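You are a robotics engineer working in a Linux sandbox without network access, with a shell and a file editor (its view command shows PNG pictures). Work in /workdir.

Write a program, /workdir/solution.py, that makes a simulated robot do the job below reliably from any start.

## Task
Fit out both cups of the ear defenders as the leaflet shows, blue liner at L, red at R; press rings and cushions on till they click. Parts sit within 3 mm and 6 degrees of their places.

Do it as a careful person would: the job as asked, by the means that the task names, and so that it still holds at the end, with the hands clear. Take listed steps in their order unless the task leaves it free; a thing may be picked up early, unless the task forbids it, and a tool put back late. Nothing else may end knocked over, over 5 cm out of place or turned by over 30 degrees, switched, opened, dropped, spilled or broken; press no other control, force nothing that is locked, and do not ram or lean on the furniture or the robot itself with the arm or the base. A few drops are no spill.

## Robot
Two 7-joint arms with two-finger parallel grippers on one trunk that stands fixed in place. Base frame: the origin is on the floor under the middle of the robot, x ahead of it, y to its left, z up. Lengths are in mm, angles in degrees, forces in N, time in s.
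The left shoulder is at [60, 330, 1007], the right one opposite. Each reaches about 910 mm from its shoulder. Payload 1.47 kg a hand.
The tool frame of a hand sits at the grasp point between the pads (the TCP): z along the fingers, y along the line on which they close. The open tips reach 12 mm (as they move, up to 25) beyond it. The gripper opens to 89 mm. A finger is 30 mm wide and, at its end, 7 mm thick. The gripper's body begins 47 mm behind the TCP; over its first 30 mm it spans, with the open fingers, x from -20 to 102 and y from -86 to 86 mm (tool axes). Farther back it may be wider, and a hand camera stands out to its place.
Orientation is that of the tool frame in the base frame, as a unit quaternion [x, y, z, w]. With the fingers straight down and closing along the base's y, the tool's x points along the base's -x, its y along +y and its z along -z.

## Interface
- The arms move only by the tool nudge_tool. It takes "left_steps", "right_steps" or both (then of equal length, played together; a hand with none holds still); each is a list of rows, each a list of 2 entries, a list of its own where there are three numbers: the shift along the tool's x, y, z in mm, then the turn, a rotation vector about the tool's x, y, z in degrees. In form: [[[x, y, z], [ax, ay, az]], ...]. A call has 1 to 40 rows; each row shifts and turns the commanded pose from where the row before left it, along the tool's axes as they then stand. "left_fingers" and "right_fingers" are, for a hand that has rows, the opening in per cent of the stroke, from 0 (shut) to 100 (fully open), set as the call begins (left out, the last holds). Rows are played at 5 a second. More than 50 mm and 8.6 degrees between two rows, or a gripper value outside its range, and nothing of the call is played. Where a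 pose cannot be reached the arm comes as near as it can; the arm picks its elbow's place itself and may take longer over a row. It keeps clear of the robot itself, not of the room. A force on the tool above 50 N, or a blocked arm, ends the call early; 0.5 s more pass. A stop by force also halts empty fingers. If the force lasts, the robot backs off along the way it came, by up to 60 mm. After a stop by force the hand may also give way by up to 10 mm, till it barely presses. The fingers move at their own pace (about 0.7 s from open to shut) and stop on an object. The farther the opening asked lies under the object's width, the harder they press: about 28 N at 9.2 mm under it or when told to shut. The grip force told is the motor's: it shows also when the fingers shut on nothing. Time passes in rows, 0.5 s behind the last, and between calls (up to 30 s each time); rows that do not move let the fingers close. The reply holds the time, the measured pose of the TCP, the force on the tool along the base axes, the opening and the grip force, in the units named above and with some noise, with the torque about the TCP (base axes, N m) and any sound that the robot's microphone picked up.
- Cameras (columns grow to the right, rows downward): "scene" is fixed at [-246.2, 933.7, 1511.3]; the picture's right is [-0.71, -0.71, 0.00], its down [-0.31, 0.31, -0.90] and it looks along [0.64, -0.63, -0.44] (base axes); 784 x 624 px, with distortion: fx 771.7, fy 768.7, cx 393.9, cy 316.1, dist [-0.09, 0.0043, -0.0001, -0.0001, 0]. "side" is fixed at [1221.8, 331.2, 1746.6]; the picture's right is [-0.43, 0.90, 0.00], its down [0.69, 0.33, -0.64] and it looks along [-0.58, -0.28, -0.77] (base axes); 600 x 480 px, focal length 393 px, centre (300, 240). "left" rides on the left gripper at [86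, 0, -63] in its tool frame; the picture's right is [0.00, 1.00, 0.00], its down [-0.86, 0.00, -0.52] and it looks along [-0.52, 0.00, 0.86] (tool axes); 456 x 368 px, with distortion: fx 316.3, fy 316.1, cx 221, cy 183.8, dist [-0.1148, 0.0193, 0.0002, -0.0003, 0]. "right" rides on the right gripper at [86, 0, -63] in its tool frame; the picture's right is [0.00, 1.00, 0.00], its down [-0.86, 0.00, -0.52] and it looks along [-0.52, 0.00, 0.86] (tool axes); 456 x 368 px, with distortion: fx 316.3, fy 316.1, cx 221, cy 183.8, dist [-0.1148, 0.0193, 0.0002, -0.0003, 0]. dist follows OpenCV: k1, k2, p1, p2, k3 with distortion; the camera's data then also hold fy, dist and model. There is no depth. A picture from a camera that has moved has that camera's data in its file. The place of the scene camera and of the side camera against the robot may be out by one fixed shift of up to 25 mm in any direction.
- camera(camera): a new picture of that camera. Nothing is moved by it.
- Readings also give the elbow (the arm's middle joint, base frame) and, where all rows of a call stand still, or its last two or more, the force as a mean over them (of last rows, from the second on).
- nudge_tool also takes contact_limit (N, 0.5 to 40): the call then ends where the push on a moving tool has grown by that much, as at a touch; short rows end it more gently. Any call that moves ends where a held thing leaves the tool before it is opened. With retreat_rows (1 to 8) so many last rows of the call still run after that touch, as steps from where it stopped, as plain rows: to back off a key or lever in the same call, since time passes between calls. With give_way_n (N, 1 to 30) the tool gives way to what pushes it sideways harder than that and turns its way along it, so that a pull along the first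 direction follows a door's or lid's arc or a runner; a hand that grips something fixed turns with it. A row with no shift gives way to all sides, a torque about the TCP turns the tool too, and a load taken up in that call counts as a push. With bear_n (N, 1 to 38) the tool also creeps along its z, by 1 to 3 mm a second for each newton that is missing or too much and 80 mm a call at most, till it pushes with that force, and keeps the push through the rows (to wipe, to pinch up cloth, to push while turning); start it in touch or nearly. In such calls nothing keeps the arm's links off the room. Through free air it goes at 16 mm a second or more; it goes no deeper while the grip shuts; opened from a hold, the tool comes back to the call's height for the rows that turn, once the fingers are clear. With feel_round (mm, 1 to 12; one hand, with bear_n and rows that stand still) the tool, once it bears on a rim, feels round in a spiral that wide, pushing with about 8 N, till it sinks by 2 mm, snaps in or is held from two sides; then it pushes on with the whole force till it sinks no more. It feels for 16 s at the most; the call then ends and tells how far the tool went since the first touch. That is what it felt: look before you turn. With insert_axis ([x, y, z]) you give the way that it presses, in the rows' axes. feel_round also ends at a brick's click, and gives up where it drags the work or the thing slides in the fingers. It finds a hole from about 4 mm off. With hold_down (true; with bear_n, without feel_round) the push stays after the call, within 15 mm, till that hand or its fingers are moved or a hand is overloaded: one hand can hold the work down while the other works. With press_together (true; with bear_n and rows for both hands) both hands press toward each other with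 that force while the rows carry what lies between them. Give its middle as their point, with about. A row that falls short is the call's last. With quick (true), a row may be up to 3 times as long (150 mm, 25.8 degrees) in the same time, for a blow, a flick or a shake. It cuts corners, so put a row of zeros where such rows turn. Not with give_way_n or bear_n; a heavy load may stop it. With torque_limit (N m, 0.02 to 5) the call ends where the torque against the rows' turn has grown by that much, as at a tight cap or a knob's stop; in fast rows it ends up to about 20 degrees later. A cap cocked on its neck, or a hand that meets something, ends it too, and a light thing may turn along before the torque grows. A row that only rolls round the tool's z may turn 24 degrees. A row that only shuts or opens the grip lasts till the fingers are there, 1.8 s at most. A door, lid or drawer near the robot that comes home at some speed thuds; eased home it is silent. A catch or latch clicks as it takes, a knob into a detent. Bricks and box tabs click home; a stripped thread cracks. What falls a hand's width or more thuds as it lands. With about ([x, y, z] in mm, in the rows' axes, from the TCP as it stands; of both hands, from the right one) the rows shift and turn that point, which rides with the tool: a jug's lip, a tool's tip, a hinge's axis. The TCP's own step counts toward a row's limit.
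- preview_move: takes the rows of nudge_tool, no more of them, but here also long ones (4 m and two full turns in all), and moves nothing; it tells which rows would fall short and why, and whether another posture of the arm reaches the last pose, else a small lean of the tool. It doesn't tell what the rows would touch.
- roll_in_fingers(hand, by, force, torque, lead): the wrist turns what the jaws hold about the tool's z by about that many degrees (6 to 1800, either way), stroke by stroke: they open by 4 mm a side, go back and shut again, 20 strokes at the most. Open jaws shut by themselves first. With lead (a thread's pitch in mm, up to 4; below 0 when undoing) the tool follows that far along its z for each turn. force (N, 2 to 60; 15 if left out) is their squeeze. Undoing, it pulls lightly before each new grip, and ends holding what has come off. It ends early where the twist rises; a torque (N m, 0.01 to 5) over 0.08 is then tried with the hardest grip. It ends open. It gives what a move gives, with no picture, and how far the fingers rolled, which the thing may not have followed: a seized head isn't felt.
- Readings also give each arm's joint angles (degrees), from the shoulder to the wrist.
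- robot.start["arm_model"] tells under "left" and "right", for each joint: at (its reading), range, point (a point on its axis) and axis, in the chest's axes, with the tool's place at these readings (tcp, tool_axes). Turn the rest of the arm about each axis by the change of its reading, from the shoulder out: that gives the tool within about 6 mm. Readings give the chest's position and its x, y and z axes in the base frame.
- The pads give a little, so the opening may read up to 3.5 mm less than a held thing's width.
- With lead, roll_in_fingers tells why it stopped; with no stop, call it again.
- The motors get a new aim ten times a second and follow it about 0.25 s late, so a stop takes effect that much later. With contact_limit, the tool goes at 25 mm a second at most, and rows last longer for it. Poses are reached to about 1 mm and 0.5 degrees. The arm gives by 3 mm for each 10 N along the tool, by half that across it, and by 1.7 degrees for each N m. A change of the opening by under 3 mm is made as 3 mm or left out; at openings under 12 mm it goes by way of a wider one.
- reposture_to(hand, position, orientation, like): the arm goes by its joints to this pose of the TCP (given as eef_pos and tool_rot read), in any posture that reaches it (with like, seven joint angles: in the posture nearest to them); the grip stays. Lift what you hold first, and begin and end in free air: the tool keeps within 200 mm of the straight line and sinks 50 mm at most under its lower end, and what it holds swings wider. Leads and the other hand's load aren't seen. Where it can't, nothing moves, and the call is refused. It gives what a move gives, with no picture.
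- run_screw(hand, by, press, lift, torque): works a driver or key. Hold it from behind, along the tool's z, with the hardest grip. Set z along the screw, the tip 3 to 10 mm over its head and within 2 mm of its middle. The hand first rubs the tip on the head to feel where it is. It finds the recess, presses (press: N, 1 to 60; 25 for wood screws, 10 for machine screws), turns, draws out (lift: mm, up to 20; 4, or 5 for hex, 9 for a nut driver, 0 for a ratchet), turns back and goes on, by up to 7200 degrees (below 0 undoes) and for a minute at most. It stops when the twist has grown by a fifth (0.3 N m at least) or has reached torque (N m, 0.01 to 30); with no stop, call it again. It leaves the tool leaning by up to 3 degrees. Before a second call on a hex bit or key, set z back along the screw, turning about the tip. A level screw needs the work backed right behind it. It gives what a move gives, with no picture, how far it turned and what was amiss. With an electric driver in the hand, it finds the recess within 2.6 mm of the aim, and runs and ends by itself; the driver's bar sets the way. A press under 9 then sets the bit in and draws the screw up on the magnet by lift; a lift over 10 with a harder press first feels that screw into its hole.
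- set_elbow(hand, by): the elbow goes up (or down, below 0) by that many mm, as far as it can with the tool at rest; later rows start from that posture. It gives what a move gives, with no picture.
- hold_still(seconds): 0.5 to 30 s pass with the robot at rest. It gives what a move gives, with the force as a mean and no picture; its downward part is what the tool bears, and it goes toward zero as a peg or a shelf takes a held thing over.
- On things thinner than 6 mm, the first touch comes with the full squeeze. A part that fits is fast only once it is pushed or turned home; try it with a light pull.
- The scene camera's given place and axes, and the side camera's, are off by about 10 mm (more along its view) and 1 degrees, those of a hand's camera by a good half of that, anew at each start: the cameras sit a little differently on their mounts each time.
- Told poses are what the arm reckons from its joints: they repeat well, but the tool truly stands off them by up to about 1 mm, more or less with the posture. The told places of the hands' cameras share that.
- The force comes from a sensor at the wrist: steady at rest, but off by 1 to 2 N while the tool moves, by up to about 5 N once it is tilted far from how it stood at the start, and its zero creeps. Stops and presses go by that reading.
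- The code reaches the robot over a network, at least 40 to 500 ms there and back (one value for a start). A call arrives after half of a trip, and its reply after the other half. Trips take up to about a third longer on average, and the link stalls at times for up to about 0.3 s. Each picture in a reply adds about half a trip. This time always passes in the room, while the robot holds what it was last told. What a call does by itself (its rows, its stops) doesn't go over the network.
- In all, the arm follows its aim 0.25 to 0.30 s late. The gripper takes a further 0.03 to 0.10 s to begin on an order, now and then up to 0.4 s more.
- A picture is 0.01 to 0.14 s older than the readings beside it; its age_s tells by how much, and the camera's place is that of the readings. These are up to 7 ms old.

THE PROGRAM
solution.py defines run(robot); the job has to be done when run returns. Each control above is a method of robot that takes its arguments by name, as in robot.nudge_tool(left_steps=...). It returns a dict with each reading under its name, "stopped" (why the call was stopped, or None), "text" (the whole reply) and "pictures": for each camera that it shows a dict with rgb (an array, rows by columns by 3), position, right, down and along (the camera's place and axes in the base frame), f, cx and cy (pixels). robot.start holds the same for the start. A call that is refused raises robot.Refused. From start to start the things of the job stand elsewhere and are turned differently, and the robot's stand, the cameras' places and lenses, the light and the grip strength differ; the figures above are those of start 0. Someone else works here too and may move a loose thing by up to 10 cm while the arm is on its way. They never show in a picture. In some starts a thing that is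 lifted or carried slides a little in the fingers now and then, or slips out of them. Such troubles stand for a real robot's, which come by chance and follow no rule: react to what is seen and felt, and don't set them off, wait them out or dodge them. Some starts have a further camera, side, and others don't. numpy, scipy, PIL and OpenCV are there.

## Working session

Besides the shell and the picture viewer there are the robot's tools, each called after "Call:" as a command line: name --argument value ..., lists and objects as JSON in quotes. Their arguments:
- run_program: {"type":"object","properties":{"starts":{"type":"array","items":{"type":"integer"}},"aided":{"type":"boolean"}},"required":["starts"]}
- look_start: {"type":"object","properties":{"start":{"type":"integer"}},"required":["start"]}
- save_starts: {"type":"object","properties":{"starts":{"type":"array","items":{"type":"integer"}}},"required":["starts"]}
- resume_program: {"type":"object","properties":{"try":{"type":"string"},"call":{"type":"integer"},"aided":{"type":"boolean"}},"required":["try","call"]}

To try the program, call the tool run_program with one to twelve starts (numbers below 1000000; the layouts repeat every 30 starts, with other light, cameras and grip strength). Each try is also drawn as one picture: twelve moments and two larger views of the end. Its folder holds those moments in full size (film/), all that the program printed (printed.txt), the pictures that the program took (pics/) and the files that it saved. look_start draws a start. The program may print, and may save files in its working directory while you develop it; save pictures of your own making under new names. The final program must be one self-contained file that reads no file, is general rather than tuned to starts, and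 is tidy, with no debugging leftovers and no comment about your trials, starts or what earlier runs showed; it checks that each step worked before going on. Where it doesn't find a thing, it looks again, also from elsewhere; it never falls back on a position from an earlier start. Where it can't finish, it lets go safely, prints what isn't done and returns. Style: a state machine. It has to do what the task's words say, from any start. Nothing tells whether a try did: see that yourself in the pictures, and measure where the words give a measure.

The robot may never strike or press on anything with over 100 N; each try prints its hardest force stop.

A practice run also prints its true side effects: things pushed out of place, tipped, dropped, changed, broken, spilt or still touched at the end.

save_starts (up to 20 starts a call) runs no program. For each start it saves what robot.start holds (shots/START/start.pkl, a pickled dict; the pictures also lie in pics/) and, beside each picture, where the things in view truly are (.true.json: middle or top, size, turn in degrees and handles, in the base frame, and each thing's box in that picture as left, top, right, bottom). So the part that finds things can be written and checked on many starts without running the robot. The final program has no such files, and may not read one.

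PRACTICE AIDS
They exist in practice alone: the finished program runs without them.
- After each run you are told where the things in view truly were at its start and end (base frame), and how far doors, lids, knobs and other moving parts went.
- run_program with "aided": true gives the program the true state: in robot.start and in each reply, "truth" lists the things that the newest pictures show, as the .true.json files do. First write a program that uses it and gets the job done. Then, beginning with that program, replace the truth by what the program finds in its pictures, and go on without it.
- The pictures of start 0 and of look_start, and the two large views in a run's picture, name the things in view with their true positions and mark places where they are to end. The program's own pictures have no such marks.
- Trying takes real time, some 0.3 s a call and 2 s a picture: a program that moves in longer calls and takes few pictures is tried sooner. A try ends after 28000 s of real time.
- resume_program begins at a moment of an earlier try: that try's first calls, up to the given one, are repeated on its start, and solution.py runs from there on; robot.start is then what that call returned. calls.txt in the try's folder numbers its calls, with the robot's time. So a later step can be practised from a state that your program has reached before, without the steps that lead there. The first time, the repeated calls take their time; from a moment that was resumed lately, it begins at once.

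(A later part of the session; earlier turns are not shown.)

```bash
cd /workdir && cat src/g_job.py | head -520
```

```text
# ---------------------------------------------------------------- the job

class Stuck(Exception):
    """The job can't go on."""


class Job:
    """The state machine. A state does one thing, checks it, and gives the next state."""

    MOST_VISITS = 12             # to one state within one step
    BENCH_X = 660.0              # the middle of what the arms can work on
    TIGHT = 36.0                 # a grip that costs more than this is a poor one
    FAR, NEAR = 370.0, 195.0     # the camera's distances for an overview and for a close look

    def __init__(self, robot):
        self.robot = robot
        self.hands = [Hand(robot, "left"), Hand(robot, "right")]
        self.hand = self.hands[0]    # the one at work; the other one rests
        self.trays = []
        self.loose = []              # (kind, pose) of the parts that lie about
        self.defenders = None
        self.measured_by = None      # the hand that last saw them from close by
        self.sides = {}              # the side of the defenders that each letter is on
        self.done = 0                # how many of the steps
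        self.begin_step()

    def begin_step(self):
        self.part = None             # where this step's part was last seen lying
        self.grip = None             # the grip that it was last taken in
        self.in_hand = None          # its pose in the tool's frame while it is held
        self.on_cup = False
        self.presses, self.pressed_home = 0, False
        self.tried = []              # (place, style) of the grips so far
        self.visits = Counter()

    def run(self):
        state = self.prepare
        try:
            while state:
                self.visits[state.__name__] += 1
                if self.visits[state.__name__] > self.MOST_VISITS:
                    raise Stuck(f"'{state.__name__}' fails again and again")
                state = state()
        except (Stuck, self.robot.Refused) as trouble:
            self.give_up(trouble)

    # ------------------------------------------------------------ what is known

    @property
    def kind(self):
        return STEPS[self.done][0]

    def cup(self, letter=None):
        """A cup's frame on the table; of this step's cup, if no letter is given."""
        return self.defenders @ Pose((CUP_X, self.sides[letter or STEPS[self.done][1]] * CUP_Y, 0))

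    def last_in(self, letter=None):
        """The kind of part that last went home in a cup, or None."""
        kinds = [kind for kind, where in STEPS[:self.done] if where == (letter or STEPS[self.done][1])]
        return kinds[-1] if kinds else None

    def mouth(self, letter=None):
        """How high a cup stands now."""
        last = self.last_in(letter)
        return max(CUP_RIM, last.seat + last.height if last else 0)

    def looks(self):
        """What the defenders should show now."""
        steps = STEPS[:self.done + self.on_cup]
        last = {self.sides.get(letter): kind for kind, letter in steps}
        return defenders_shape({side: cup_top(last.get(side)) for side in (1, -1)})

    @property
    def edge(self):
        """The table reaches at least as near to the robot as the trays on it."""
        return min(tray(TRAY.edges[:, :3])[:, 0].min() for tray in self.trays)

    def relief(self):
        """All that stands on the bench, except this step's part."""
        letters = sorted(self.sides, key=self.sides.get, reverse=True)
        return Relief([self.defenders(top) for top in defenders_tops([self.mouth(letter) for letter in letters])]
                      + [tray(top) for tray in self.trays for top in tray_tops()]
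                      + [pose(kind.outline) for kind, pose in self.loose
                         if kind is not self.kind or apart(pose.p, self.part.p) > 15])

    def is_fitted(self, point):
        """Whether the point is in a cup that has a part in it."""
        return any(apart(point, self.cup(letter).p) < 25 for _, letter in STEPS[:self.done])

    def other_parts(self):
        """The middles of the parts that are known to lie flat or to be fitted."""
        return ([pose((0, 0, kind.height / 2)) for kind, pose in self.loose]
                + [self.cup(letter)((0, 0, kind.seat + kind.height / 2)) for kind, letter in STEPS[:self.done]])

    def at_hand(self):
        """Where parts of this step's kind lie flat."""
        return [pose for kind, pose in self.loose if kind is self.kind and not self.is_fitted(pose.p)]

    def forget_part(self):
        self.loose = [(kind, pose) for kind, pose in self.loose
                      if kind is not self.kind or apart(pose.p, self.part.p) > 15]

    def free_place(self, relief, heading, lean):
        """The roomiest place near by, on or between the trays, that the hand reaches in that attitude."""
        ys = [tray.p[1] for tray in self.trays]
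        grid = np.array(list(itertools.product(self.edge + np.arange(55, 190, 3.0),
                                               np.arange(min(ys) - 60, max(ys) + 60, 3.0), [TABLE])))
        merit = np.minimum(relief.room(grid), 56) - 0.02 * np.linalg.norm(grid - self.hand.tips, axis=1)
        best = grid[np.argmax(merit - 100 * ~self.hand.can_work(grid, heading, lean))]
        return np.array([*best[:2], relief.height(best)])

    # ------------------------------------------------------------ looking

    def use(self, hand):
        if hand is not self.hand:
            self.hand.rest()
            self.hand = hand
        if hand.wound_up:
            hand.rest()

    def use_nearer_hand(self, point):
        self.use(min(self.hands, key=lambda hand: apart(hand.shoulder, point)))

    def take_stock(self, view):
        """Bring the list of loose parts up to date with a picture."""
        seen = [(kind, pose) for kind, pose in view.parts()
                if self.edge - 20 < pose.p[0] < self.edge + 280 and not self.is_fitted(pose.p)]
        self.loose = seen + [(kind, pose) for kind, pose in self.loose
                             if view.share_in_sight(pose(kind.outline)) < 0.9
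                             and all(apart(pose.p, other.p) > 35 for _, other in seen)]

    def overview(self, point):
        """Look down from high up, and note the tray and the parts that show."""
        view = self.hand.look_at(point, self.FAR)
        tray = view.tray()
        if tray and view.share_in_sight(tray(TRAY.edges[:, :3])) > 0.7:
            self.trays = [tray] + [other for other in self.trays if apart(other.p, tray.p) > 200]
        if self.trays:
            self.take_stock(view)
        return view

    def follow_defenders(self, view):
        """Find the defenders where they should be; tells whether they are."""
        pose = view.find_near(self.looks(), [self.defenders], 12, LEVEL)
        if pose:
            self.defenders = pose
        return bool(pose)

    def see_cup(self):
        """Measure the defenders from close over this step's cup; gives the view, or None if they have gone."""
        view = self.hand.look_at(self.cup()((-12, 0, self.kind.seat)), self.NEAR, self.cup().yaw)
        self.measured_by = self.hand
        return view if self.follow_defenders(view) else None

    def see_held(self, view):
        """Measure how the part sits in the fingers; gives its pose, or None if it doesn't show there."""
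        kind, guess = self.kind, view.tool @ self.in_hand
        guesses = [guess.changed(np.array([0, 0, sag, 0, dip, 0])) for sag, dip in ((0, 0), (-4, 0), (0, 9), (0, -9))]
        shape = kind.shape if kind is RING else kind.shape.narrowed(view.opening / kind.width)
        slid = view.fit(shape, guess, SLID, (10, 5, 2.5))[0]
        pose = view.confirm(shape, guess, [slid, view.find_near(shape, guesses, 10, IN_FINGERS)])
        if pose is None or not self.hand.holds:
            return None
        self.in_hand = view.tool.inverse() @ pose
        return pose

    def see_askew(self, point):
        """Look from two sides for this step's part near the point, however it leans; gives its pose or None."""
        views = [self.hand.look_at(on_table(point[0], point[1] + aside) + UP * 25, self.NEAR) for aside in (35, -35)]
        likeness, pose = find_askew(views, self.kind.shape, point, self.other_parts())
        return pose if likeness > np.clip(self.kind.shape.least, 0.55, 0.66) else None

    # ------------------------------------------------------------ moving things

    def slide_planner(self, *obstacles):
        others = [tray(TRAY.edges[:, :3]) for tray in self.trays]
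        others += [pose(kind.outline) for kind, pose in self.loose
                   if all(apart(pose.p, self.cup(letter).p) > 25 for letter in self.sides)]
        return SlidePlanner(self.hands, self.defenders, Relief([*others, *obstacles]).room, self.edge)

    def slide(self, hand, grip, lean, way):
        """Take the defenders by their band and slide them through these poses."""
        self.use(hand)
        view = hand.look_at(self.defenders((-15, 0, 0)), 260, np.clip(wrap((self.defenders @ grip).yaw), -30, 30))
        if not self.follow_defenders(view):
            return
        grip = self.defenders @ grip
        if hand.come_down(tips_at(grip.p, grip.yaw, lean, 10), opening=34):
            hand.grip(0)
            if 5 < hand.opening < 16:
                hold = self.defenders.inverse() @ hand.pose
                hand.move(*(pose @ hold for pose in way), pace=20, contact_limit=12)
                slid = hand.pose @ hold.inverse()
                self.defenders = Pose.level(*slid.p[:2], TABLE, slid.yaw)
            hand.grip(30)
        hand.rise_to(CLEAR, pace=15)

    def lift_over(self, relief, poses):
        """Raise the held part till it clears all on its way through these poses; gives its foot's height."""
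        now, body = self.hand.pose @ self.in_hand, np.vstack([self.kind.foot * scale for scale in (0.5, 1.08)])
        height = 9 + max(relief.height(np.linspace(a(body), b(body), 30)).max() for a, b in zip([now, *poses], poses))
        self.hand.rise_to(self.hand.tips[2] + height - now(self.kind.foot)[:, 2].min(), pace=12)
        return height

    # ------------------------------------------------------------ states: getting ready

    def prepare(self):
        for hand in self.hands:
            hand.turn_out()
        return self.survey

    def survey(self):
        """Each hand finds the tray on its side, and from the parts in it how its camera sits."""
        for hand in self.hands:
            if hand.mount is hand.told_mount:
                self.use(hand)
                if not self.calibrate():
                    return self.survey
        return self.find_defenders

    def calibrate(self):
        hand = self.hand
        x, y = ((0, 270), (30, 180), (-40, 350), (50, 350))[(self.visits["survey"] - 1) % 4]
        views = [hand.look_at(on_table(self.BENCH_X + x, y * hand.outward), self.FAR)]
        heights = (-8, 2, 12)
        tray = views[0].tray(heights)
        parts = [(kind, pose) for kind, pose in views[0].parts(heights) if tray and apart(pose.p, tray.p) < 115]
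        if len(parts) < 2:
            return False
        for aside, heading in ((55, 0), (0, 38), (0, -38), (-55, 0)):
            views.append(hand.look_at(on_table(tray.p[0] - 10, tray.p[1] + aside), 230, heading))
        sightings = []
        for view, (number, (kind, pose)) in itertools.product(views, enumerate(parts)):
            guesses = [Pose.level(*pose.p[:2], TABLE + height, pose.yaw) for height in (-8, -2, 4, 10, 16)]
            seen = view.find_near(kind.shape, guesses, 20, (3, 3, 4, 0, 0, 5))
            if seen:
                lying = Pose((*seen.p[:2], TABLE + TRAY_FLOOR), seen.R)
                sightings.append((view, number, lying, view.trace(kind.shape, seen, 2)))
        if len({view for view, *_ in sightings}) < len(views):
            return False
        mount, agreement = solve_mount(hand.told_mount, sightings)
        if agreement < 0.7:
            return False
        hand.mount = mount
        self.overview(on_table(tray.p[0] - 25, tray.p[1]))
        return True

    def find_defenders(self):
        """Look for the defenders, first where they were last, and read their tags."""
        spots = [on_table(self.BENCH_X + x, y) for x, y in ((20, 0), (-30, 70), (70, -70), (70, 70), (-30, -70))]
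        for spot in ([self.defenders.p - [25, 0, 0]] if self.defenders else []) + spots:
            view = self.overview(spot)
            plane, reach = view.ground(0)
            for _, pose in view.find(self.looks(), [plane], reach, 180, 2.0, LEVEL, 8):
                sides = view.tags(pose)
                if sorted(sides.values()) == [-1, 1] or sides.items() & self.sides.items():
                    self.defenders, self.sides, self.measured_by = pose, self.sides or sides, None
                    return self.arrange
        raise Stuck("the ear defenders are nowhere to be seen")

    def arrange(self):
        """Slide the defenders by their band till they face the robot and both arms reach both cups."""
        planner = self.slide_planner()
        plan = planner.plan() if planner.is_needed() else None
        if plan is None:
            return self.check if self.on_cup else self.choose_part
        self.slide(*plan)
        return self.find_defenders

    # ------------------------------------------------------------ states: fetching a part

    def choose_part(self):
        if self.done == len(STEPS):
            return self.finish
        if not self.at_hand():
            return self.search_part
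        self.part = min(self.at_hand(), key=lambda pose: apart(pose.p, self.cup().p))
        self.use_nearer_hand(self.part.p)
        if self.measured_by is not self.hand and not self.see_cup():
            return self.find_defenders
        return self.approach

    def search_part(self):
        """Look over the bench for a part that isn't where it should be, first near where it was last."""
        last = self.part.p if self.part else self.hand.tips
        spots = [tray.p - [25, 0, 0] for tray in self.trays]
        spots += [on_table(self.edge + 110, y) for y in (0, 140, -140, 400, -400)]
        wanted, examined = sum(kind is self.kind for kind, _ in STEPS[self.done:]), []
        for spot in [on_table(*last[:2])] + sorted(spots, key=lambda spot: apart(spot, last)):
            self.use_nearer_hand(spot)
            view = self.overview(spot)
            if len(self.at_hand()) >= wanted:
                return self.choose_part
            leads = [point for point in view.leads(self.kind.shape) if self.edge - 20 < point[0] < self.edge + 280
                     and all(apart(point, other) > 20 for other in self.other_parts())]
            for point in [last] + leads[:3]:
                if all(apart(point, other) > 30 for other in examined):
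                    examined.append(point)
                    self.part = self.see_askew(point)
                    if self.part:
                        return self.size_up
        if self.at_hand():
            return self.choose_part
        raise Stuck(f"the {self.kind.name} is nowhere to be seen")

    def approach(self):
        """Look at the part from close by, and measure how it lies."""
        kind, expected = self.kind, self.part
        view = self.hand.look_at(expected.p, self.NEAR)
        self.take_stock(view)
        flat = [pose for pose in self.at_hand() if apart(pose.p, expected.p) < 50]
        if flat:
            self.part = flat[0]
            if apart(self.part.p, expected.p) > 15:
                return self.approach
            under = self.relief().height(self.part(kind.foot * 0.93))
            if np.ptp(under) < 1 and under[0] < TABLE + TRAY_FLOOR + 1:
                self.part = view.fit(kind.shape, Pose.level(*self.part.p[:2], under[0], self.part.yaw), LEVEL)[0]
                return self.pick
            self.forget_part()
        askew = self.see_askew(self.part.p)
        self.part = askew or self.part
        return self.size_up if askew or flat else self.search_part

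    def size_up(self):
        """A part that lies on its cup may only need pressing; any other has to be taken."""
        self.on_cup = apart(self.part.p, self.cup().p) < 20 and self.part.tilt < 25
        return self.check if self.on_cup else self.pick

    def pick(self):
        """Take the part: by its two long sides if the fingers have room there, else in some other way."""
        kind, part = self.kind, self.part.facing(0)
        planner, cup = GripPlanner(kind, part, self.relief()), self.cup().shifted(UP * CUP_RIM)
        failures = Counter(style for place, style in self.tried if apart(place, part.p) < 10)

        def price(grip):
            return grip.cost + 8 * failures[grip.style] + 4 * (grip.hand is not self.hand)

        grip = min((grip for hand in self.hands for grip in planner.grips(hand, cup)), key=price, default=None)
        if (grip is None or price(grip) > self.TIGHT) and self.visits["make_room"] < 3:
            return self.make_room
        if grip is None:
            raise Stuck(f"the fingers find no room round the {kind.name}")
        self.tried.append((part.p, grip.style))
        self.use(grip.hand)
        hand, self.grip, self.on_cup = self.hand, grip, False
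        if not hand.come_down((part @ grip.tool).shifted(grip.way_in * (kind.height + 6)), grip.opening):
            return self.approach
        if part.tilt < 0.1:
            part = hand.look().find_near(kind.shape, [part], 5, LEVEL)
        if part is None:
            return self.approach
        hand.go((part @ grip.tool).shifted(grip.way_in * (kind.height + 3)), within=1.2)
        if hand.move(part @ grip.tool, pace=3, contact_limit=3):
            return self.approach
        hand.grip(grip.shut)
        if not hand.holds:
            hand.grip(grip.opening)
            return self.approach
        self.part, self.in_hand = part, hand.pose.inverse() @ part
        self.forget_part()
        if grip.style != GripPlanner.PLAIN or part.tilt > 5:
            return self.put_down
        self.in_hand.p[1] = 0
        return self.carry

    def make_room(self):
        """Slide the defenders away from a part that lies too close to them for a good grip."""
        plan = self.slide_planner(self.part(self.kind.outline)).plan()
        if plan is None:
            return self.pick
        self.slide(*plan)
        self.on_cup = False
        return self.find_defenders

    def put_down(self):
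        """Lay the held part in a free place, as level as the grip allows, to take it afresh there."""
        def attitude(heading, roll, lean):
            return Pose(R=turn("z", heading) @ turn("x", roll) @ hand_axes(0, lean))

        def awkwardness(angles):
            held = attitude(*angles) @ self.in_hand
            return held.tilt + 0.3 * max(abs(angles[0]), abs(wrap(held.yaw, 180))) + 0.1 * angles[2]

        hand, relief = self.hand, self.relief()
        heading, roll, lean = min(itertools.product(range(-45, 46, 5), (0, -15, 15, -30, 30), LEANS), key=awkwardness)
        place, tool = self.free_place(relief, heading, lean), attitude(heading, roll, lean)
        held = tool @ self.in_hand
        goal = tool.shifted(place - [*held.p[:2], held(self.kind.foot)[:, 2].min()])
        rise = self.lift_over(relief, [goal @ self.in_hand]) - place[2]
        if hand.holds:
            hand.go(goal.shifted(UP * max(rise, hand.pose.p[2] - goal.p[2])), pace=20)
        if not hand.holds:
            return self.recover
        hand.sink(hand.pose.p[2] - goal.p[2] - 0.5, force=3)
        hand.grip(STROKE if self.grip.style[0] == "faces" else self.grip.opening)
        self.part, self.in_hand = Pose.level(*place, held.yaw), None
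        self.loose.append((self.kind, self.part))
        return self.find_defenders

    # ------------------------------------------------------------ states: fitting it

    def carry(self):
        """Bring the part in low, behind the cups, to where it is in one picture with its own."""
        hand, kind, cup = self.hand, self.kind, self.cup()
        aside = np.clip(self.defenders.inverse()(hand.tips)[1], -CUP_Y - 75, CUP_Y + 75)
        way = [self.defenders @ Pose((CUP_X - 98, aside, 0)), cup @ Pose((-98, 0, 0)), cup @ Pose((-50, 0, 0))]
        rise = self.lift_over(self.relief(), way) - TABLE
        arrived = hand.holds and hand.go(*(pose.shifted(UP * rise) @ self.in_hand.inverse() for pose in way), pace=25)
        view = hand.look()
        held = self.see_held(view)
        if held is None:
            return self.recover
        if not arrived:
            if not hand.reply["stopped"]:
                hand.rest()
            return self.carry
        if held.tilt > 15 or hand.lean_for(cup.shifted(UP * CUP_RIM), leans=[182 - hand.pose.tilt]) is None:
            return self.recover
        view.hide(held(kind.outline * [1.06, 1.06, 1]))
        top = cup_top(self.last_in())
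        seen = view.confirm(top, cup, [view.find_near(top, [cup], 12, (3, 3, 0, 0, 0, 0.3))])
        if seen is None or view.agreement(top, seen) < 0.75:
            return self.recover
        self.defenders = seen @ cup.inverse() @ self.defenders
        return self.set_in

    def set_in(self):
        """Line the part up over the cup, lower it into the mouth and let it go."""
        hand, kind, cup = self.hand, self.kind, self.cup()
        over = cup.shifted(UP * (self.mouth() + 4))
        for _ in range(3):
            goal = over @ self.in_hand.inverse()
            arrived = hand.go(Pose((*goal.p[:2], max(goal.p[2], hand.pose.p[2])), goal.R), goal, pace=15, within=1.2)
            view = hand.look()
            held = self.see_held(view)
            if held is None:
                return self.recover
            view.hide(held(kind.outline * [1.06, 1.06, 1]))
            if held.tilt > 15 or view.agreement(self.looks(), self.defenders) < 0.5:
                return self.recover
            if apart(held.p, over.p) < 1.2 and abs(wrap(held.yaw - over.yaw)) < 2 and held.tilt < 4:
                break
        else:
            if not arrived:
                return self.recover
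        hand.sink(min(held.p[2] - kind.seat - 1, hand.tips[2] - CUP_RIM - 0.8) - TABLE, force=3, pace=2)
        hand.grip(kind.width + 10)
        hand.rise_to(hand.tips[2] + 20, pace=7)
        self.in_hand, self.on_cup, self.presses, self.pressed_home = None, True, 0, False
        return self.check

    def recover(self):
        """Things aren't as they should be: lay the part down if the fingers still feel it, else look for it."""
        if self.in_hand and self.hand.holds:
            # It may hang lower than it did.
            self.hand.rise_to(self.hand.tips[2] + 20, pace=10)
            return self.put_down
        self.in_hand, self.part = None, Pose(on_table(*self.hand.tips[:2]))
        return self.search_part

    def check(self):
        """See how the part sits on its cup."""
        kind, view = self.kind, self.see_cup()
        if view is None:
            return self.find_defenders
        cup = self.cup()
        seat = cup.shifted(UP * (kind.seat + 2 * (kind.clicks and not self.pressed_home)))
        part = view.confirm(kind.shape, seat, [view.find_near(kind.shape, [seat], 6, NEARLY_LEVEL)])
        part = part or self.see_askew(cup.p)
        if part is None:
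            self.on_cup = False
            return self.recover
        self.part = part = part.facing(cup.yaw)
        off = seat.inverse() @ part
        aside, turned = apart(off.p, (0, 0)), abs(off.yaw)
        if self.pressed_home and aside < 3 and turned < 6 and off.tilt < 6:
            print(f"The {kind.name} is home at {STEPS[self.done][1]}.")
            self.done += 1
            self.begin_step()
            return self.choose_part
        if self.presses < 3 and off.tilt < 25 and (aside < 6 and turned < 10 or part.p[2] < TABLE + self.mouth() - 6):
            return self.press
        return self.pick

    def press(self):
        """Press the part home: foam lightly, till it is felt at its depth; a ring or cushion till it clicks."""
        hand, kind, cup, part = self.hand, self.kind, self.cup(), self.part
        uphill = -(cup.R.T @ part.R[:, 2])[:2] * 200
        if kind.clicks:
            spot, opening = (np.clip(uphill[0], -12, 12) * (self.presses > 0), 0), 46
        else:
            spot, opening = np.clip(uphill, (-24, -14), (8, 14)), 0
        point = cup((*spot, max(self.mouth(), part(kind.outline)[:, 2].max() - TABLE) + 5))
        lean = hand.lean_for(Pose(point, cup.R), leans=(12, *LEANS)) or LEANS[-1]
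        snaps = hand.snaps
        if (hand.come_down(tips_at(point, cup.yaw, lean, opening), opening)
                and hand.sink(hand.tips[2] - TABLE - kind.seat, force=3, pace=2)):
            proud = hand.tips[2] - TABLE - kind.seat - kind.height
            if kind.clicks:
                hand.bear(min(38, 31 + 4 * self.presses))
            elif proud > 1.5:
                hand.bear(5 + 2 * self.presses)
            else:
                self.pressed_home = proud > -5
        hand.rise_to(CLEAR)
        self.presses += 1
        self.pressed_home |= kind.clicks and hand.snaps > snaps
        return self.check

    # ------------------------------------------------------------ states: ending

    def finish(self):
        for hand in self.hands:
            hand.rest()
        print("Both cups are fitted out.")

    def give_up(self, trouble):
        """Lay down what is held, take the hands away, and tell what is left."""
        print(f"Stopped: {trouble}.")
```

```bash
cd /workdir && cat src/d_vision.py; tail -15 src/g_job.py
```

```text
# ---------------------------------------------------------------- seeing

WOOD = np.array([0.33, -0.75, 4.25])     # the table's usual tint, for pictures that show none of it
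GREY = (-0.21, 0.65)                     # the hue of colourless things against it
COLOUR_SPREAD = (0.35, 0.4, 0.9)
FACE_SPREAD = (0.25, 0.3, 0.5)

# How far a guess may be off: along, and about, the thing's x, y and z.
LEVEL = (3, 3, 0, 0, 0, 3)
NEARLY_LEVEL = (3, 3, 2, 1, 1, 5)
SLID = (3, 0, 0, 0, 0, 0)
IN_FINGERS = (3, 0.5, 2, 0, 3, 0)
FREE = (3, 3, 3, 4, 4, 4)

STROKE = 88.8


def finger_length(opening):
    """How far the tips reach beyond the TCP: the fingers swing on links."""
    return np.sqrt(55.0 ** 2 - (np.clip(opening, 0, STROKE) / 2 - 8.9) ** 2) - 30.2


def with_sheen(colour):
    """The colour as it shows where a lamp glances off it: greyer and lighter."""
    shift = 0.55 * np.subtract(GREY, colour[:2])
    return np.add(colour, [*shift, np.linalg.norm(shift)])


def camera_pose(picture):
    axes = np.column_stack([picture["right"], picture["down"], picture["along"]])
    return Pose(picture["position"], Rotation.from_matrix(axes).as_matrix())


class View:
    """A picture of a hand's camera, with the pose and opening that the hand had."""

    def __init__(self, picture, tool, opening, mount):
        self.picture, self.tool, self.opening = picture, tool, opening
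        self.rgb = np.asarray(picture["rgb"], np.float32)
        root = np.sqrt(cv2.GaussianBlur(self.rgb, (0, 0), 0.7) + 6)
        r, g, b = np.moveaxis(root, 2, 0)
        # Colour counts for more than brightness, so that shadows give weak edges.
        self.tones = np.dstack([(r + g + b) / 3, 1.5 * (r - g), (r + g) / 2 - b]).astype(np.float32)
        slope = np.linalg.norm(np.gradient(self.tones, axis=1), axis=2)
        self.grain = max(0.02, float(np.median(slope)))
        logs = np.log(self.rgb + 4)
        r, g, b = np.moveaxis(logs, 2, 0)
        self.tints = np.dstack([r - g, b - g, logs.mean(axis=2)])
        wood = (r - b > 0.55) & (r - g > -0.05) & (r - g < 0.7)
        self.tints -= np.median(self.tints[wood], axis=0) if wood.sum() > 500 else WOOD
        self.set_mount(mount)

    def set_mount(self, mount):
        self.camera = self.tool @ mount
        self.clear = np.full(self.rgb.shape[:2], 255, np.uint8)
        tip, inner = finger_length(self.opening), self.opening / 2
        for side in (-1, 1):
            corners = [(x, side * y, z) for x in (-17, 17)
                       for y, z in ((inner - 1.5, tip + 2), (inner + 10, tip + 2),
                                    (inner - 1.5, tip - 55), (inner + 26, tip - 55))]
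            self.hide(self.tool(corners))
        self.clear[:3] = self.clear[-3:] = self.clear[:, :3] = self.clear[:, -3:] = 0

    def hide(self, points):
        """Leave out of account what lies behind these points."""
        cv2.fillConvexPoly(self.clear, cv2.convexHull(self.pixels(points).astype(np.int32)), 0)

    def pixels(self, points, camera=None):
        camera, lens = camera or self.camera, self.picture
        local = (points - camera.p) @ camera.R
        depth = np.maximum(local[..., 2], 1.0)
        x, y = local[..., 0] / depth, local[..., 1] / depth
        k1, k2, p1, p2, k3 = lens.get("dist", np.zeros(5))
        r2 = np.minimum(x * x + y * y, 2.0)
        gain = 1 + r2 * (k1 + r2 * (k2 + r2 * k3))
        x, y = (x * gain + 2 * p1 * x * y + p2 * (r2 + 2 * x * x),
                y * gain + 2 * p2 * x * y + p1 * (r2 + 2 * y * y))
        return np.stack([lens["f"] * x + lens["cx"], lens.get("fy", lens["f"]) * y + lens["cy"]], -1)

    @staticmethod
    def read(image, pixels, how=cv2.INTER_LINEAR):
        grid = np.clip(pixels, -1000, 5000).astype(np.float32)
        if grid.ndim == 2:
            return View.read(image, grid[None], how)[0]
        return cv2.remap(image, grid[..., 0], grid[..., 1], how, borderMode=cv2.BORDER_REPLICATE)

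    def shows(self, pixels):
        return self.read(self.clear, pixels, cv2.INTER_NEAREST) > 0

    def share_in_sight(self, points):
        return float(self.shows(self.pixels(points)).mean())

    def colour_share(self, points, colour):
        """How evenly the points are coloured, from 0 to 1; 0 unless it is in about that colour."""
        pixels = self.pixels(points)
        tints = self.read(self.tints, pixels)[self.shows(pixels)]
        if len(tints) < 5:
            return 0.0
        middle = np.median(tints, axis=0)
        if np.linalg.norm((middle - colour) / COLOUR_SPREAD) > 1:
            return 0.0
        return float(np.mean(np.linalg.norm((tints - middle) / FACE_SPREAD, axis=1) < 1))

    def ground(self, height):
        """The level frame, at that height over the table, in the middle of the picture, and the
        reach of the picture from there."""
        along = self.camera.R[:, 2]
        distance = (TABLE + height - self.camera.p[2]) / along[2]
        return Pose.level(*(self.camera.p + distance * along), self.tool.yaw), (0.6 * distance, 0.7 * distance)

    def plan(self, plane, half_size, step):
        """Pixels of a grid on the plane's x and y, and the grid's two scales."""
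        xs, ys = (np.arange(-round(h / step), round(h / step) + 1) * step for h in half_size)
        grid = np.stack(np.meshgrid(xs, ys, [0.0], indexing="ij"), -1)[:, :, 0]
        return self.pixels(plane(grid)), xs, ys

    def search(self, thing, around, reach, swing, step):
        """Poses within `reach` and `swing` of `around` whose outline runs along edges.

        Gives (score, pose), the best first.
        """
        radius = np.linalg.norm(thing.edges[:, :2], axis=1).max()
        yaws = np.linspace(-swing, swing, 2 * math.ceil(math.radians(swing) * radius / (3 * step)) + 1)
        turns = [turn("z", yaw) for yaw in yaws]
        points = np.array([thing.edges[:, :3] @ R.T for R in turns])
        eye = around.inverse()(self.camera.p)
        cells = np.rint((eye + (points - eye) * (eye[2] - thing.level) / (eye[2] - points[..., 2:]))[..., :2] / step)
        half = int(np.abs(cells).max()) + 1
        pixels, xs, ys = self.plan(around @ Pose(UP * thing.level), np.add(reach, half * step), step)
        per_cell = float(np.median(np.linalg.norm(np.diff(pixels, axis=0), axis=2)))
        tones = self.tones if per_cell < 1.5 else cv2.GaussianBlur(self.tones, (0, 0), per_cell / 3)
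        plan, seen = self.read(tones, pixels), self.shows(pixels).astype(np.float32)
        gx, gy = np.gradient(plan, axis=(0, 1))
        strength = (gx * gx + gy * gy).sum(2) + (4 * self.grain * max(1.0, per_cell) ** 0.5) ** 2
        fields = [seen * (gx * gx - gy * gy).sum(2) / strength, seen * 2 * (gx * gy).sum(2) / strength]
        fields = [cv2.GaussianBlur(f, (0, 0), 0.6) for f in fields]
        scores = []
        for R, places in zip(turns, cells.astype(int) + half):
            nx, ny = R[:2, :2] @ thing.edges[:, 3:5].T
            sums = []
            for image, weight in zip(fields + [seen], (nx * nx - ny * ny, 2 * nx * ny, 1.0)):
                kernel = np.zeros((2 * half + 1, 2 * half + 1), np.float32)
                np.add.at(kernel, tuple(places.T), weight)
                sums.append(cv2.matchTemplate(image, kernel, cv2.TM_CCORR))
            scores.append((sums[0] + sums[1]) / np.maximum(sums[2], 0.6 * len(nx)))
        best, which = np.max(scores, axis=0), np.argmax(scores, axis=0)
        peaks = np.argwhere((best == ndimage.maximum_filter(best, int(6 / step) | 1)) & (best > 0.15))
        return best_first([(float(best[i, j]), around @ Pose.level(xs[i + half], ys[j + half], 0, yaws[which[i, j]]))
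                           for i, j in peaks])

    def trace(self, thing, pose, reach):
        """The picture's edges within `reach` pixels of the outline.

        Gives the outline's points that found one, the edges' pixels and normals, and how many
        points were in sight.
        """
        points = thing.contours(pose.inverse()(self.camera.p))
        count = points.shape[1]
        forward = np.column_stack([-thing.edges[:, 4], thing.edges[:, 3], np.zeros(count)])
        pixels = self.pixels(pose(points)).reshape(-1, 2)
        along = self.pixels(pose(points + forward)).reshape(-1, 2) - pixels
        along /= np.linalg.norm(along, axis=1)[:, None] + 1e-9
        across = np.column_stack([along[:, 1], -along[:, 0]])
        offsets = np.arange(-reach - 1.5, reach + 1.6, 0.25)
        lines = pixels[:, None] + across[:, None] * offsets[:, None]
        profile = sum(self.read(self.tones, lines + k * along[:, None], cv2.INTER_CUBIC)
                      for k in (-2, -1, 0, 1, 2)) / 5
        slope = 4 * np.linalg.norm(ndimage.gaussian_filter1d(profile, 2, axis=1, order=1), axis=2)
        is_peak = (slope == ndimage.maximum_filter(slope, (1, 5))) & (np.abs(offsets) <= reach)
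        is_peak &= slope > 2 * self.grain
        merit = is_peak * np.sqrt(slope) * np.exp(-0.5 * (offsets / reach) ** 2)
        edges = pixels + across * offsets[merit.argmax(axis=1)][:, None]
        merit = merit.max(axis=1).reshape(2, count)
        seen = self.shows(lines).all(axis=1).reshape(2, count).all(axis=0)
        hits = (merit.argmax(axis=0) * count + np.arange(count))[seen & merit.any(axis=0)]
        return points.reshape(-1, 3)[hits], edges[hits], across[hits], int(seen.sum())

    def misses(self, traced, pose, camera=None):
        points, edges, across, _ = traced
        return ((self.pixels(pose(points), camera) - edges) * across).sum(axis=1)

    def fit(self, thing, guess, slack, reaches=(4, 2.5, 2), also=()):
        """The pose that lays the outline on the edges, and the share of it that they bear out.

        slack tells how far off the guess may be in each of its six freedoms (0: not at all);
        also holds further views that the pose has to fit.
        """
        slack, change, traces = np.array(slack, float), np.zeros(6), {}

        def misses(x):
            return np.concatenate([view.misses(traced, guess.changed(x * slack)) for view, traced in traces.items()])

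        for reach in reaches:
            traces = {view: view.trace(thing, guess.changed(change * slack), reach) for view in (self, *also)}
            if any(len(traced[0]) < 15 for traced in traces.values()):
                return guess, 0.0
            change = least_squares(lambda x: np.r_[soften(misses(x), reach / 4), x], change,
                                   max_nfev=12, method="lm").x
        in_sight = sum(max(traced[3], 0.5 * len(thing.edges)) for traced in traces.values())
        return guess.changed(change * slack), float(np.sum(np.abs(misses(change)) < 1.0) / in_sight)

    def likeness(self, thing, pose, share):
        return share * (1.0 if thing.colour is None else self.colour_share(pose(thing.face), thing.colour))

    def guesses(self, thing, planes, reach, swing, step):
        """Rough poses of such things near one of the planes, as (likeness, pose), the best first."""
        return best_first([(self.likeness(thing, pose, score), pose) for plane in planes
                           for score, pose in self.search(thing, plane, reach, swing, step)[:40]])

    def find(self, thing, planes, reach, swing, step, slack, tries=6, least=None):
        """Such things near one of the planes, as (merit, pose), the best first.

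        The merit runs from 0, for the poorest likeness that passes, to 1.
        """
        least = least or thing.least
        guesses = self.guesses(thing, planes, reach, swing, step)[:tries]
        fits = [self.fit(thing, pose, slack) for score, pose in guesses if score > 0.18]
        found = [((self.likeness(thing, pose, share) - least) / (1 - least), pose) for pose, share in fits]
        return distinct([item for item in found if item[0] > 0])

    def find_near(self, thing, guesses, reach, slack):
        """The pose of a thing that is expected within `reach` and a few degrees of a guess, or None."""
        found = self.find(thing, guesses, (reach, reach), 9, 0.8, slack, 4, least=0.5)
        return found[0][1] if found else None

    def parts(self, heights=(2,)):
        """All parts that lie flat in the picture, as (kind, pose)."""
        planes, reach = [self.ground(height)[0] for height in heights], self.ground(0)[1]
        found = [(merit, pose, kind) for kind in KINDS for merit, pose in self.find(
            kind.shape, planes, reach, 90, max(1.0, reach[0] / 150), NEARLY_LEVEL, 6 * len(planes))]
        return [(kind, pose) for _, pose, kind in distinct(found)]

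    def leads(self, thing):
        """Places where the picture shows something like the thing, at any height; the likeliest first."""
        planes, reach = [self.ground(height)[0] for height in (2, 15, 30, 45)], self.ground(0)[1]
        return [pose.p for score, pose in distinct(self.guesses(thing, planes, reach, 90, 2.5)) if score > 0.12]

    def tray(self, heights=(0,)):
        """The pose of the tray that shows best, or None."""
        planes, reach = [self.ground(height)[0] for height in heights], self.ground(0)[1]
        found = self.find(TRAY, planes, reach, 45, 2.0, LEVEL)
        return found[0][1] if found else None

    def tags(self, defenders):
        """The side, 1 or -1, of each lettered tag that shows on the defenders."""
        return {letter: side for letter, colour in TAG_COLOURS.items() for side in (1, -1)
                if self.colour_share(defenders(TAG + [TAG_X, side * CUP_Y, 0]), colour) > 0}

    def agreement(self, thing, pose):
        """How much of the thing's outline, as far as it is in sight, lies close to edges."""
        traced = self.trace(thing, pose, 3.5)
        return (np.sum(np.abs(self.misses(traced, pose)) < 3) + 1) / (traced[3] + 1)

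    def judge(self, thing):
        """A function that scores many poses at once, given as origins and axes, by edges and colour."""
        gy, gx = np.gradient(self.tones, axis=(0, 1))
        strength = (gx * gx + gy * gy).sum(2) + (3 * self.grain) ** 2
        field = np.dstack([(gx * gx - gy * gy).sum(2), 2 * (gx * gy).sum(2)]) / strength[..., None]
        field = cv2.GaussianBlur(field, (0, 0), 0.8) + cv2.GaussianBlur(field, (0, 0), 3)
        plain, paled = (np.clip(1.6 - 1.4 * np.linalg.norm((self.tints - colour) / COLOUR_SPREAD, axis=2), 0, 1)
                        for colour in (thing.colour, with_sheen(thing.colour)))
        alike = cv2.GaussianBlur((np.maximum(plain, 0.8 * paled) * (self.clear > 0)).astype(np.float32), (0, 0), 1)
        sparse = Shape([thing.edges[::2]], 0, leans=True)
        forward = np.cross(UP, sparse.edges[:, 3:6] * [1, 1, 0])

        def scores(origins, axes):
            def project(points):
                return self.pixels(points @ axes.transpose(0, 2, 1) + origins[:, None])

            points = sparse.contours(np.einsum("ni,nij->nj", self.camera.p - origins, axes))[0]
            pixels = project(points)
            along = project(points + forward) - pixels
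            dx, dy = np.moveaxis(along, -1, 0) / (np.linalg.norm(along, axis=-1) + 0.01)
            square, slanted = np.moveaxis(self.read(field, pixels), -1, 0)
            edges = square * (dy * dy - dx * dx) - slanted * 2 * dx * dy
            inside, outside = (self.read(alike, pixels + np.stack([-dy, dx], -1) * step) for step in (-2.5, 2.5))
            face = self.read(alike, project(thing.face[::3])).mean(axis=1)
            return (edges * inside + inside - outside).mean(axis=1) * face * axes[:, 2, 2].clip(0) ** 0.15

        return scores

    def confirm(self, thing, expected, others):
        """The first of the poses that the picture bears out nearly as well as any, or None."""
        poses = [pose for pose in (expected, *others) if pose]
        shares = [self.agreement(thing, pose) * self.likeness(thing, pose, 1.0) ** 0.5 for pose in poses]
        return next((pose for pose, share in zip(poses, shares) if share > max(0.5, max(shares) - 0.15)), None)


def best_first(found):
    return sorted(found, key=lambda item: -item[0])


def distinct(found):
    """Of finds that begin with a merit and a pose, the best at each place."""
    kept = []
    for item in best_first(found):
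        if all(apart(item[1].p, other[1].p) > 35 for other in kept):
            kept.append(item)
    return kept


def find_askew(views, thing, point, others):
    """Such a thing near the point, however it leans, from two pictures: its likeness and its pose.

    others holds the middles of things that it is not.
    """
    thing = thing.leaning()
    judges = [view.judge(thing) for view in views]

    def frames(x):
        """Origins and axes from columns that hold the middle's place, the tilts about x and y, and the yaw."""
        axes = spin(x[3:].T * [1, 1, 0]) @ spin(x[3:].T * UP)
        return x[:3].T - axes[..., 2] * thing.level / 2, axes

    def cost(x):
        is_new = np.all(np.linalg.norm((x[:3].T[:, None] - np.reshape(others, (-1, 3))) * [1, 1, 2], axis=2) > 14, axis=1)
        return -sum(judge(*frames(x)) for judge in judges) * is_new

    def fitted(guess):
        pose, share = views[0].fit(thing, guess, FREE, (6, 4, 2.5, 2), views[1:])
        return max(view.likeness(thing, pose, share) for view in views), pose

    bounds = [(point[0] - 50, point[0] + 50), (point[1] - 50, point[1] + 50), (TABLE + 4, TABLE + 68),
              (-70, 70), (-70, 70), (-100, 100)]
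    found = []
    for seed in range(3):
        x = differential_evolution(cost, bounds, strategy="rand1bin", maxiter=200, popsize=30, tol=0.003, seed=seed,
                                   mutation=(0.3, 0.8), recombination=0.9, polish=False, vectorized=True,
                                   updating="deferred").x
        found.append(fitted(Pose(*(batch[0] for batch in frames(x[:, None])))))
    for _ in range(3):
        best = best_first(found)[0][1]
        found += [fitted(best.changed(jolt)) for jolt in np.vstack([np.eye(6), -np.eye(6)]) * (3, 3, 4, 8, 8, 8)]
    return best_first(found)[0]


def soften(misses, scale):
    """Residuals whose squares grow only as a logarithm, so that stray edges pull little."""
    return np.sign(misses) * np.sqrt(2 * np.log1p((misses / scale) ** 2))


def solve_mount(mount, sightings):
    """Where the camera truly sits on the hand, from things seen in several pictures.

    sightings holds (view, number of the thing, its pose there, its traced outline).
    Gives the mount and the share of the outlines that agree with it.
    """
    views = list(dict.fromkeys(view for view, *_ in sightings))
    first = {number: pose for _, number, pose, _ in reversed(sightings)}
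    numbers = list(first)

    def misses(x):
        fixed = mount.changed(x[:6] * (6, 6, 6, 0.8, 0.8, 0.8))
        wobble = x[6:6 + 3 * len(views)].reshape(-1, 3) * 0.25
        moves = x[6 + 3 * len(views):].reshape(-1, 3) * 10
        cameras = {view: (view.tool @ fixed).shifted(w) for view, w in zip(views, wobble)}
        poses = {n: first[n] @ Pose.level(dx, dy, 0, yaw) for n, (dx, dy, yaw) in zip(numbers, moves)}
        return fixed, [view.misses(traced, poses[n], cameras[view]) for view, n, _, traced in sightings]

    x = np.zeros(6 + 3 * len(views) + 3 * len(numbers))
    for scale in (8.0, 2.0, 0.6):
        x = least_squares(lambda x: np.r_[0.3 * soften(np.concatenate(misses(x)[1]), scale), x * min(1, 1 / scale)],
                          x, max_nfev=10).x
    fixed, left = misses(x)
    return fixed, float(np.mean([np.median(np.abs(m)) < 0.7 for m in left]))


        print("Both cups are fitted out.")

    def give_up(self, trouble):
        """Lay down what is held, take the hands away, and tell what is left."""
        print(f"Stopped: {trouble}.")
        print("Not done:", ", ".join(f"{kind.name} at {letter}" for kind, letter in STEPS[self.done:]))
        with suppress(Stuck, self.robot.Refused):
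            if self.in_hand and self.hand.holds:
                self.put_down()
        with suppress(self.robot.Refused):
            self.hand.rest()


def run(robot):
    Job(robot).run()
```

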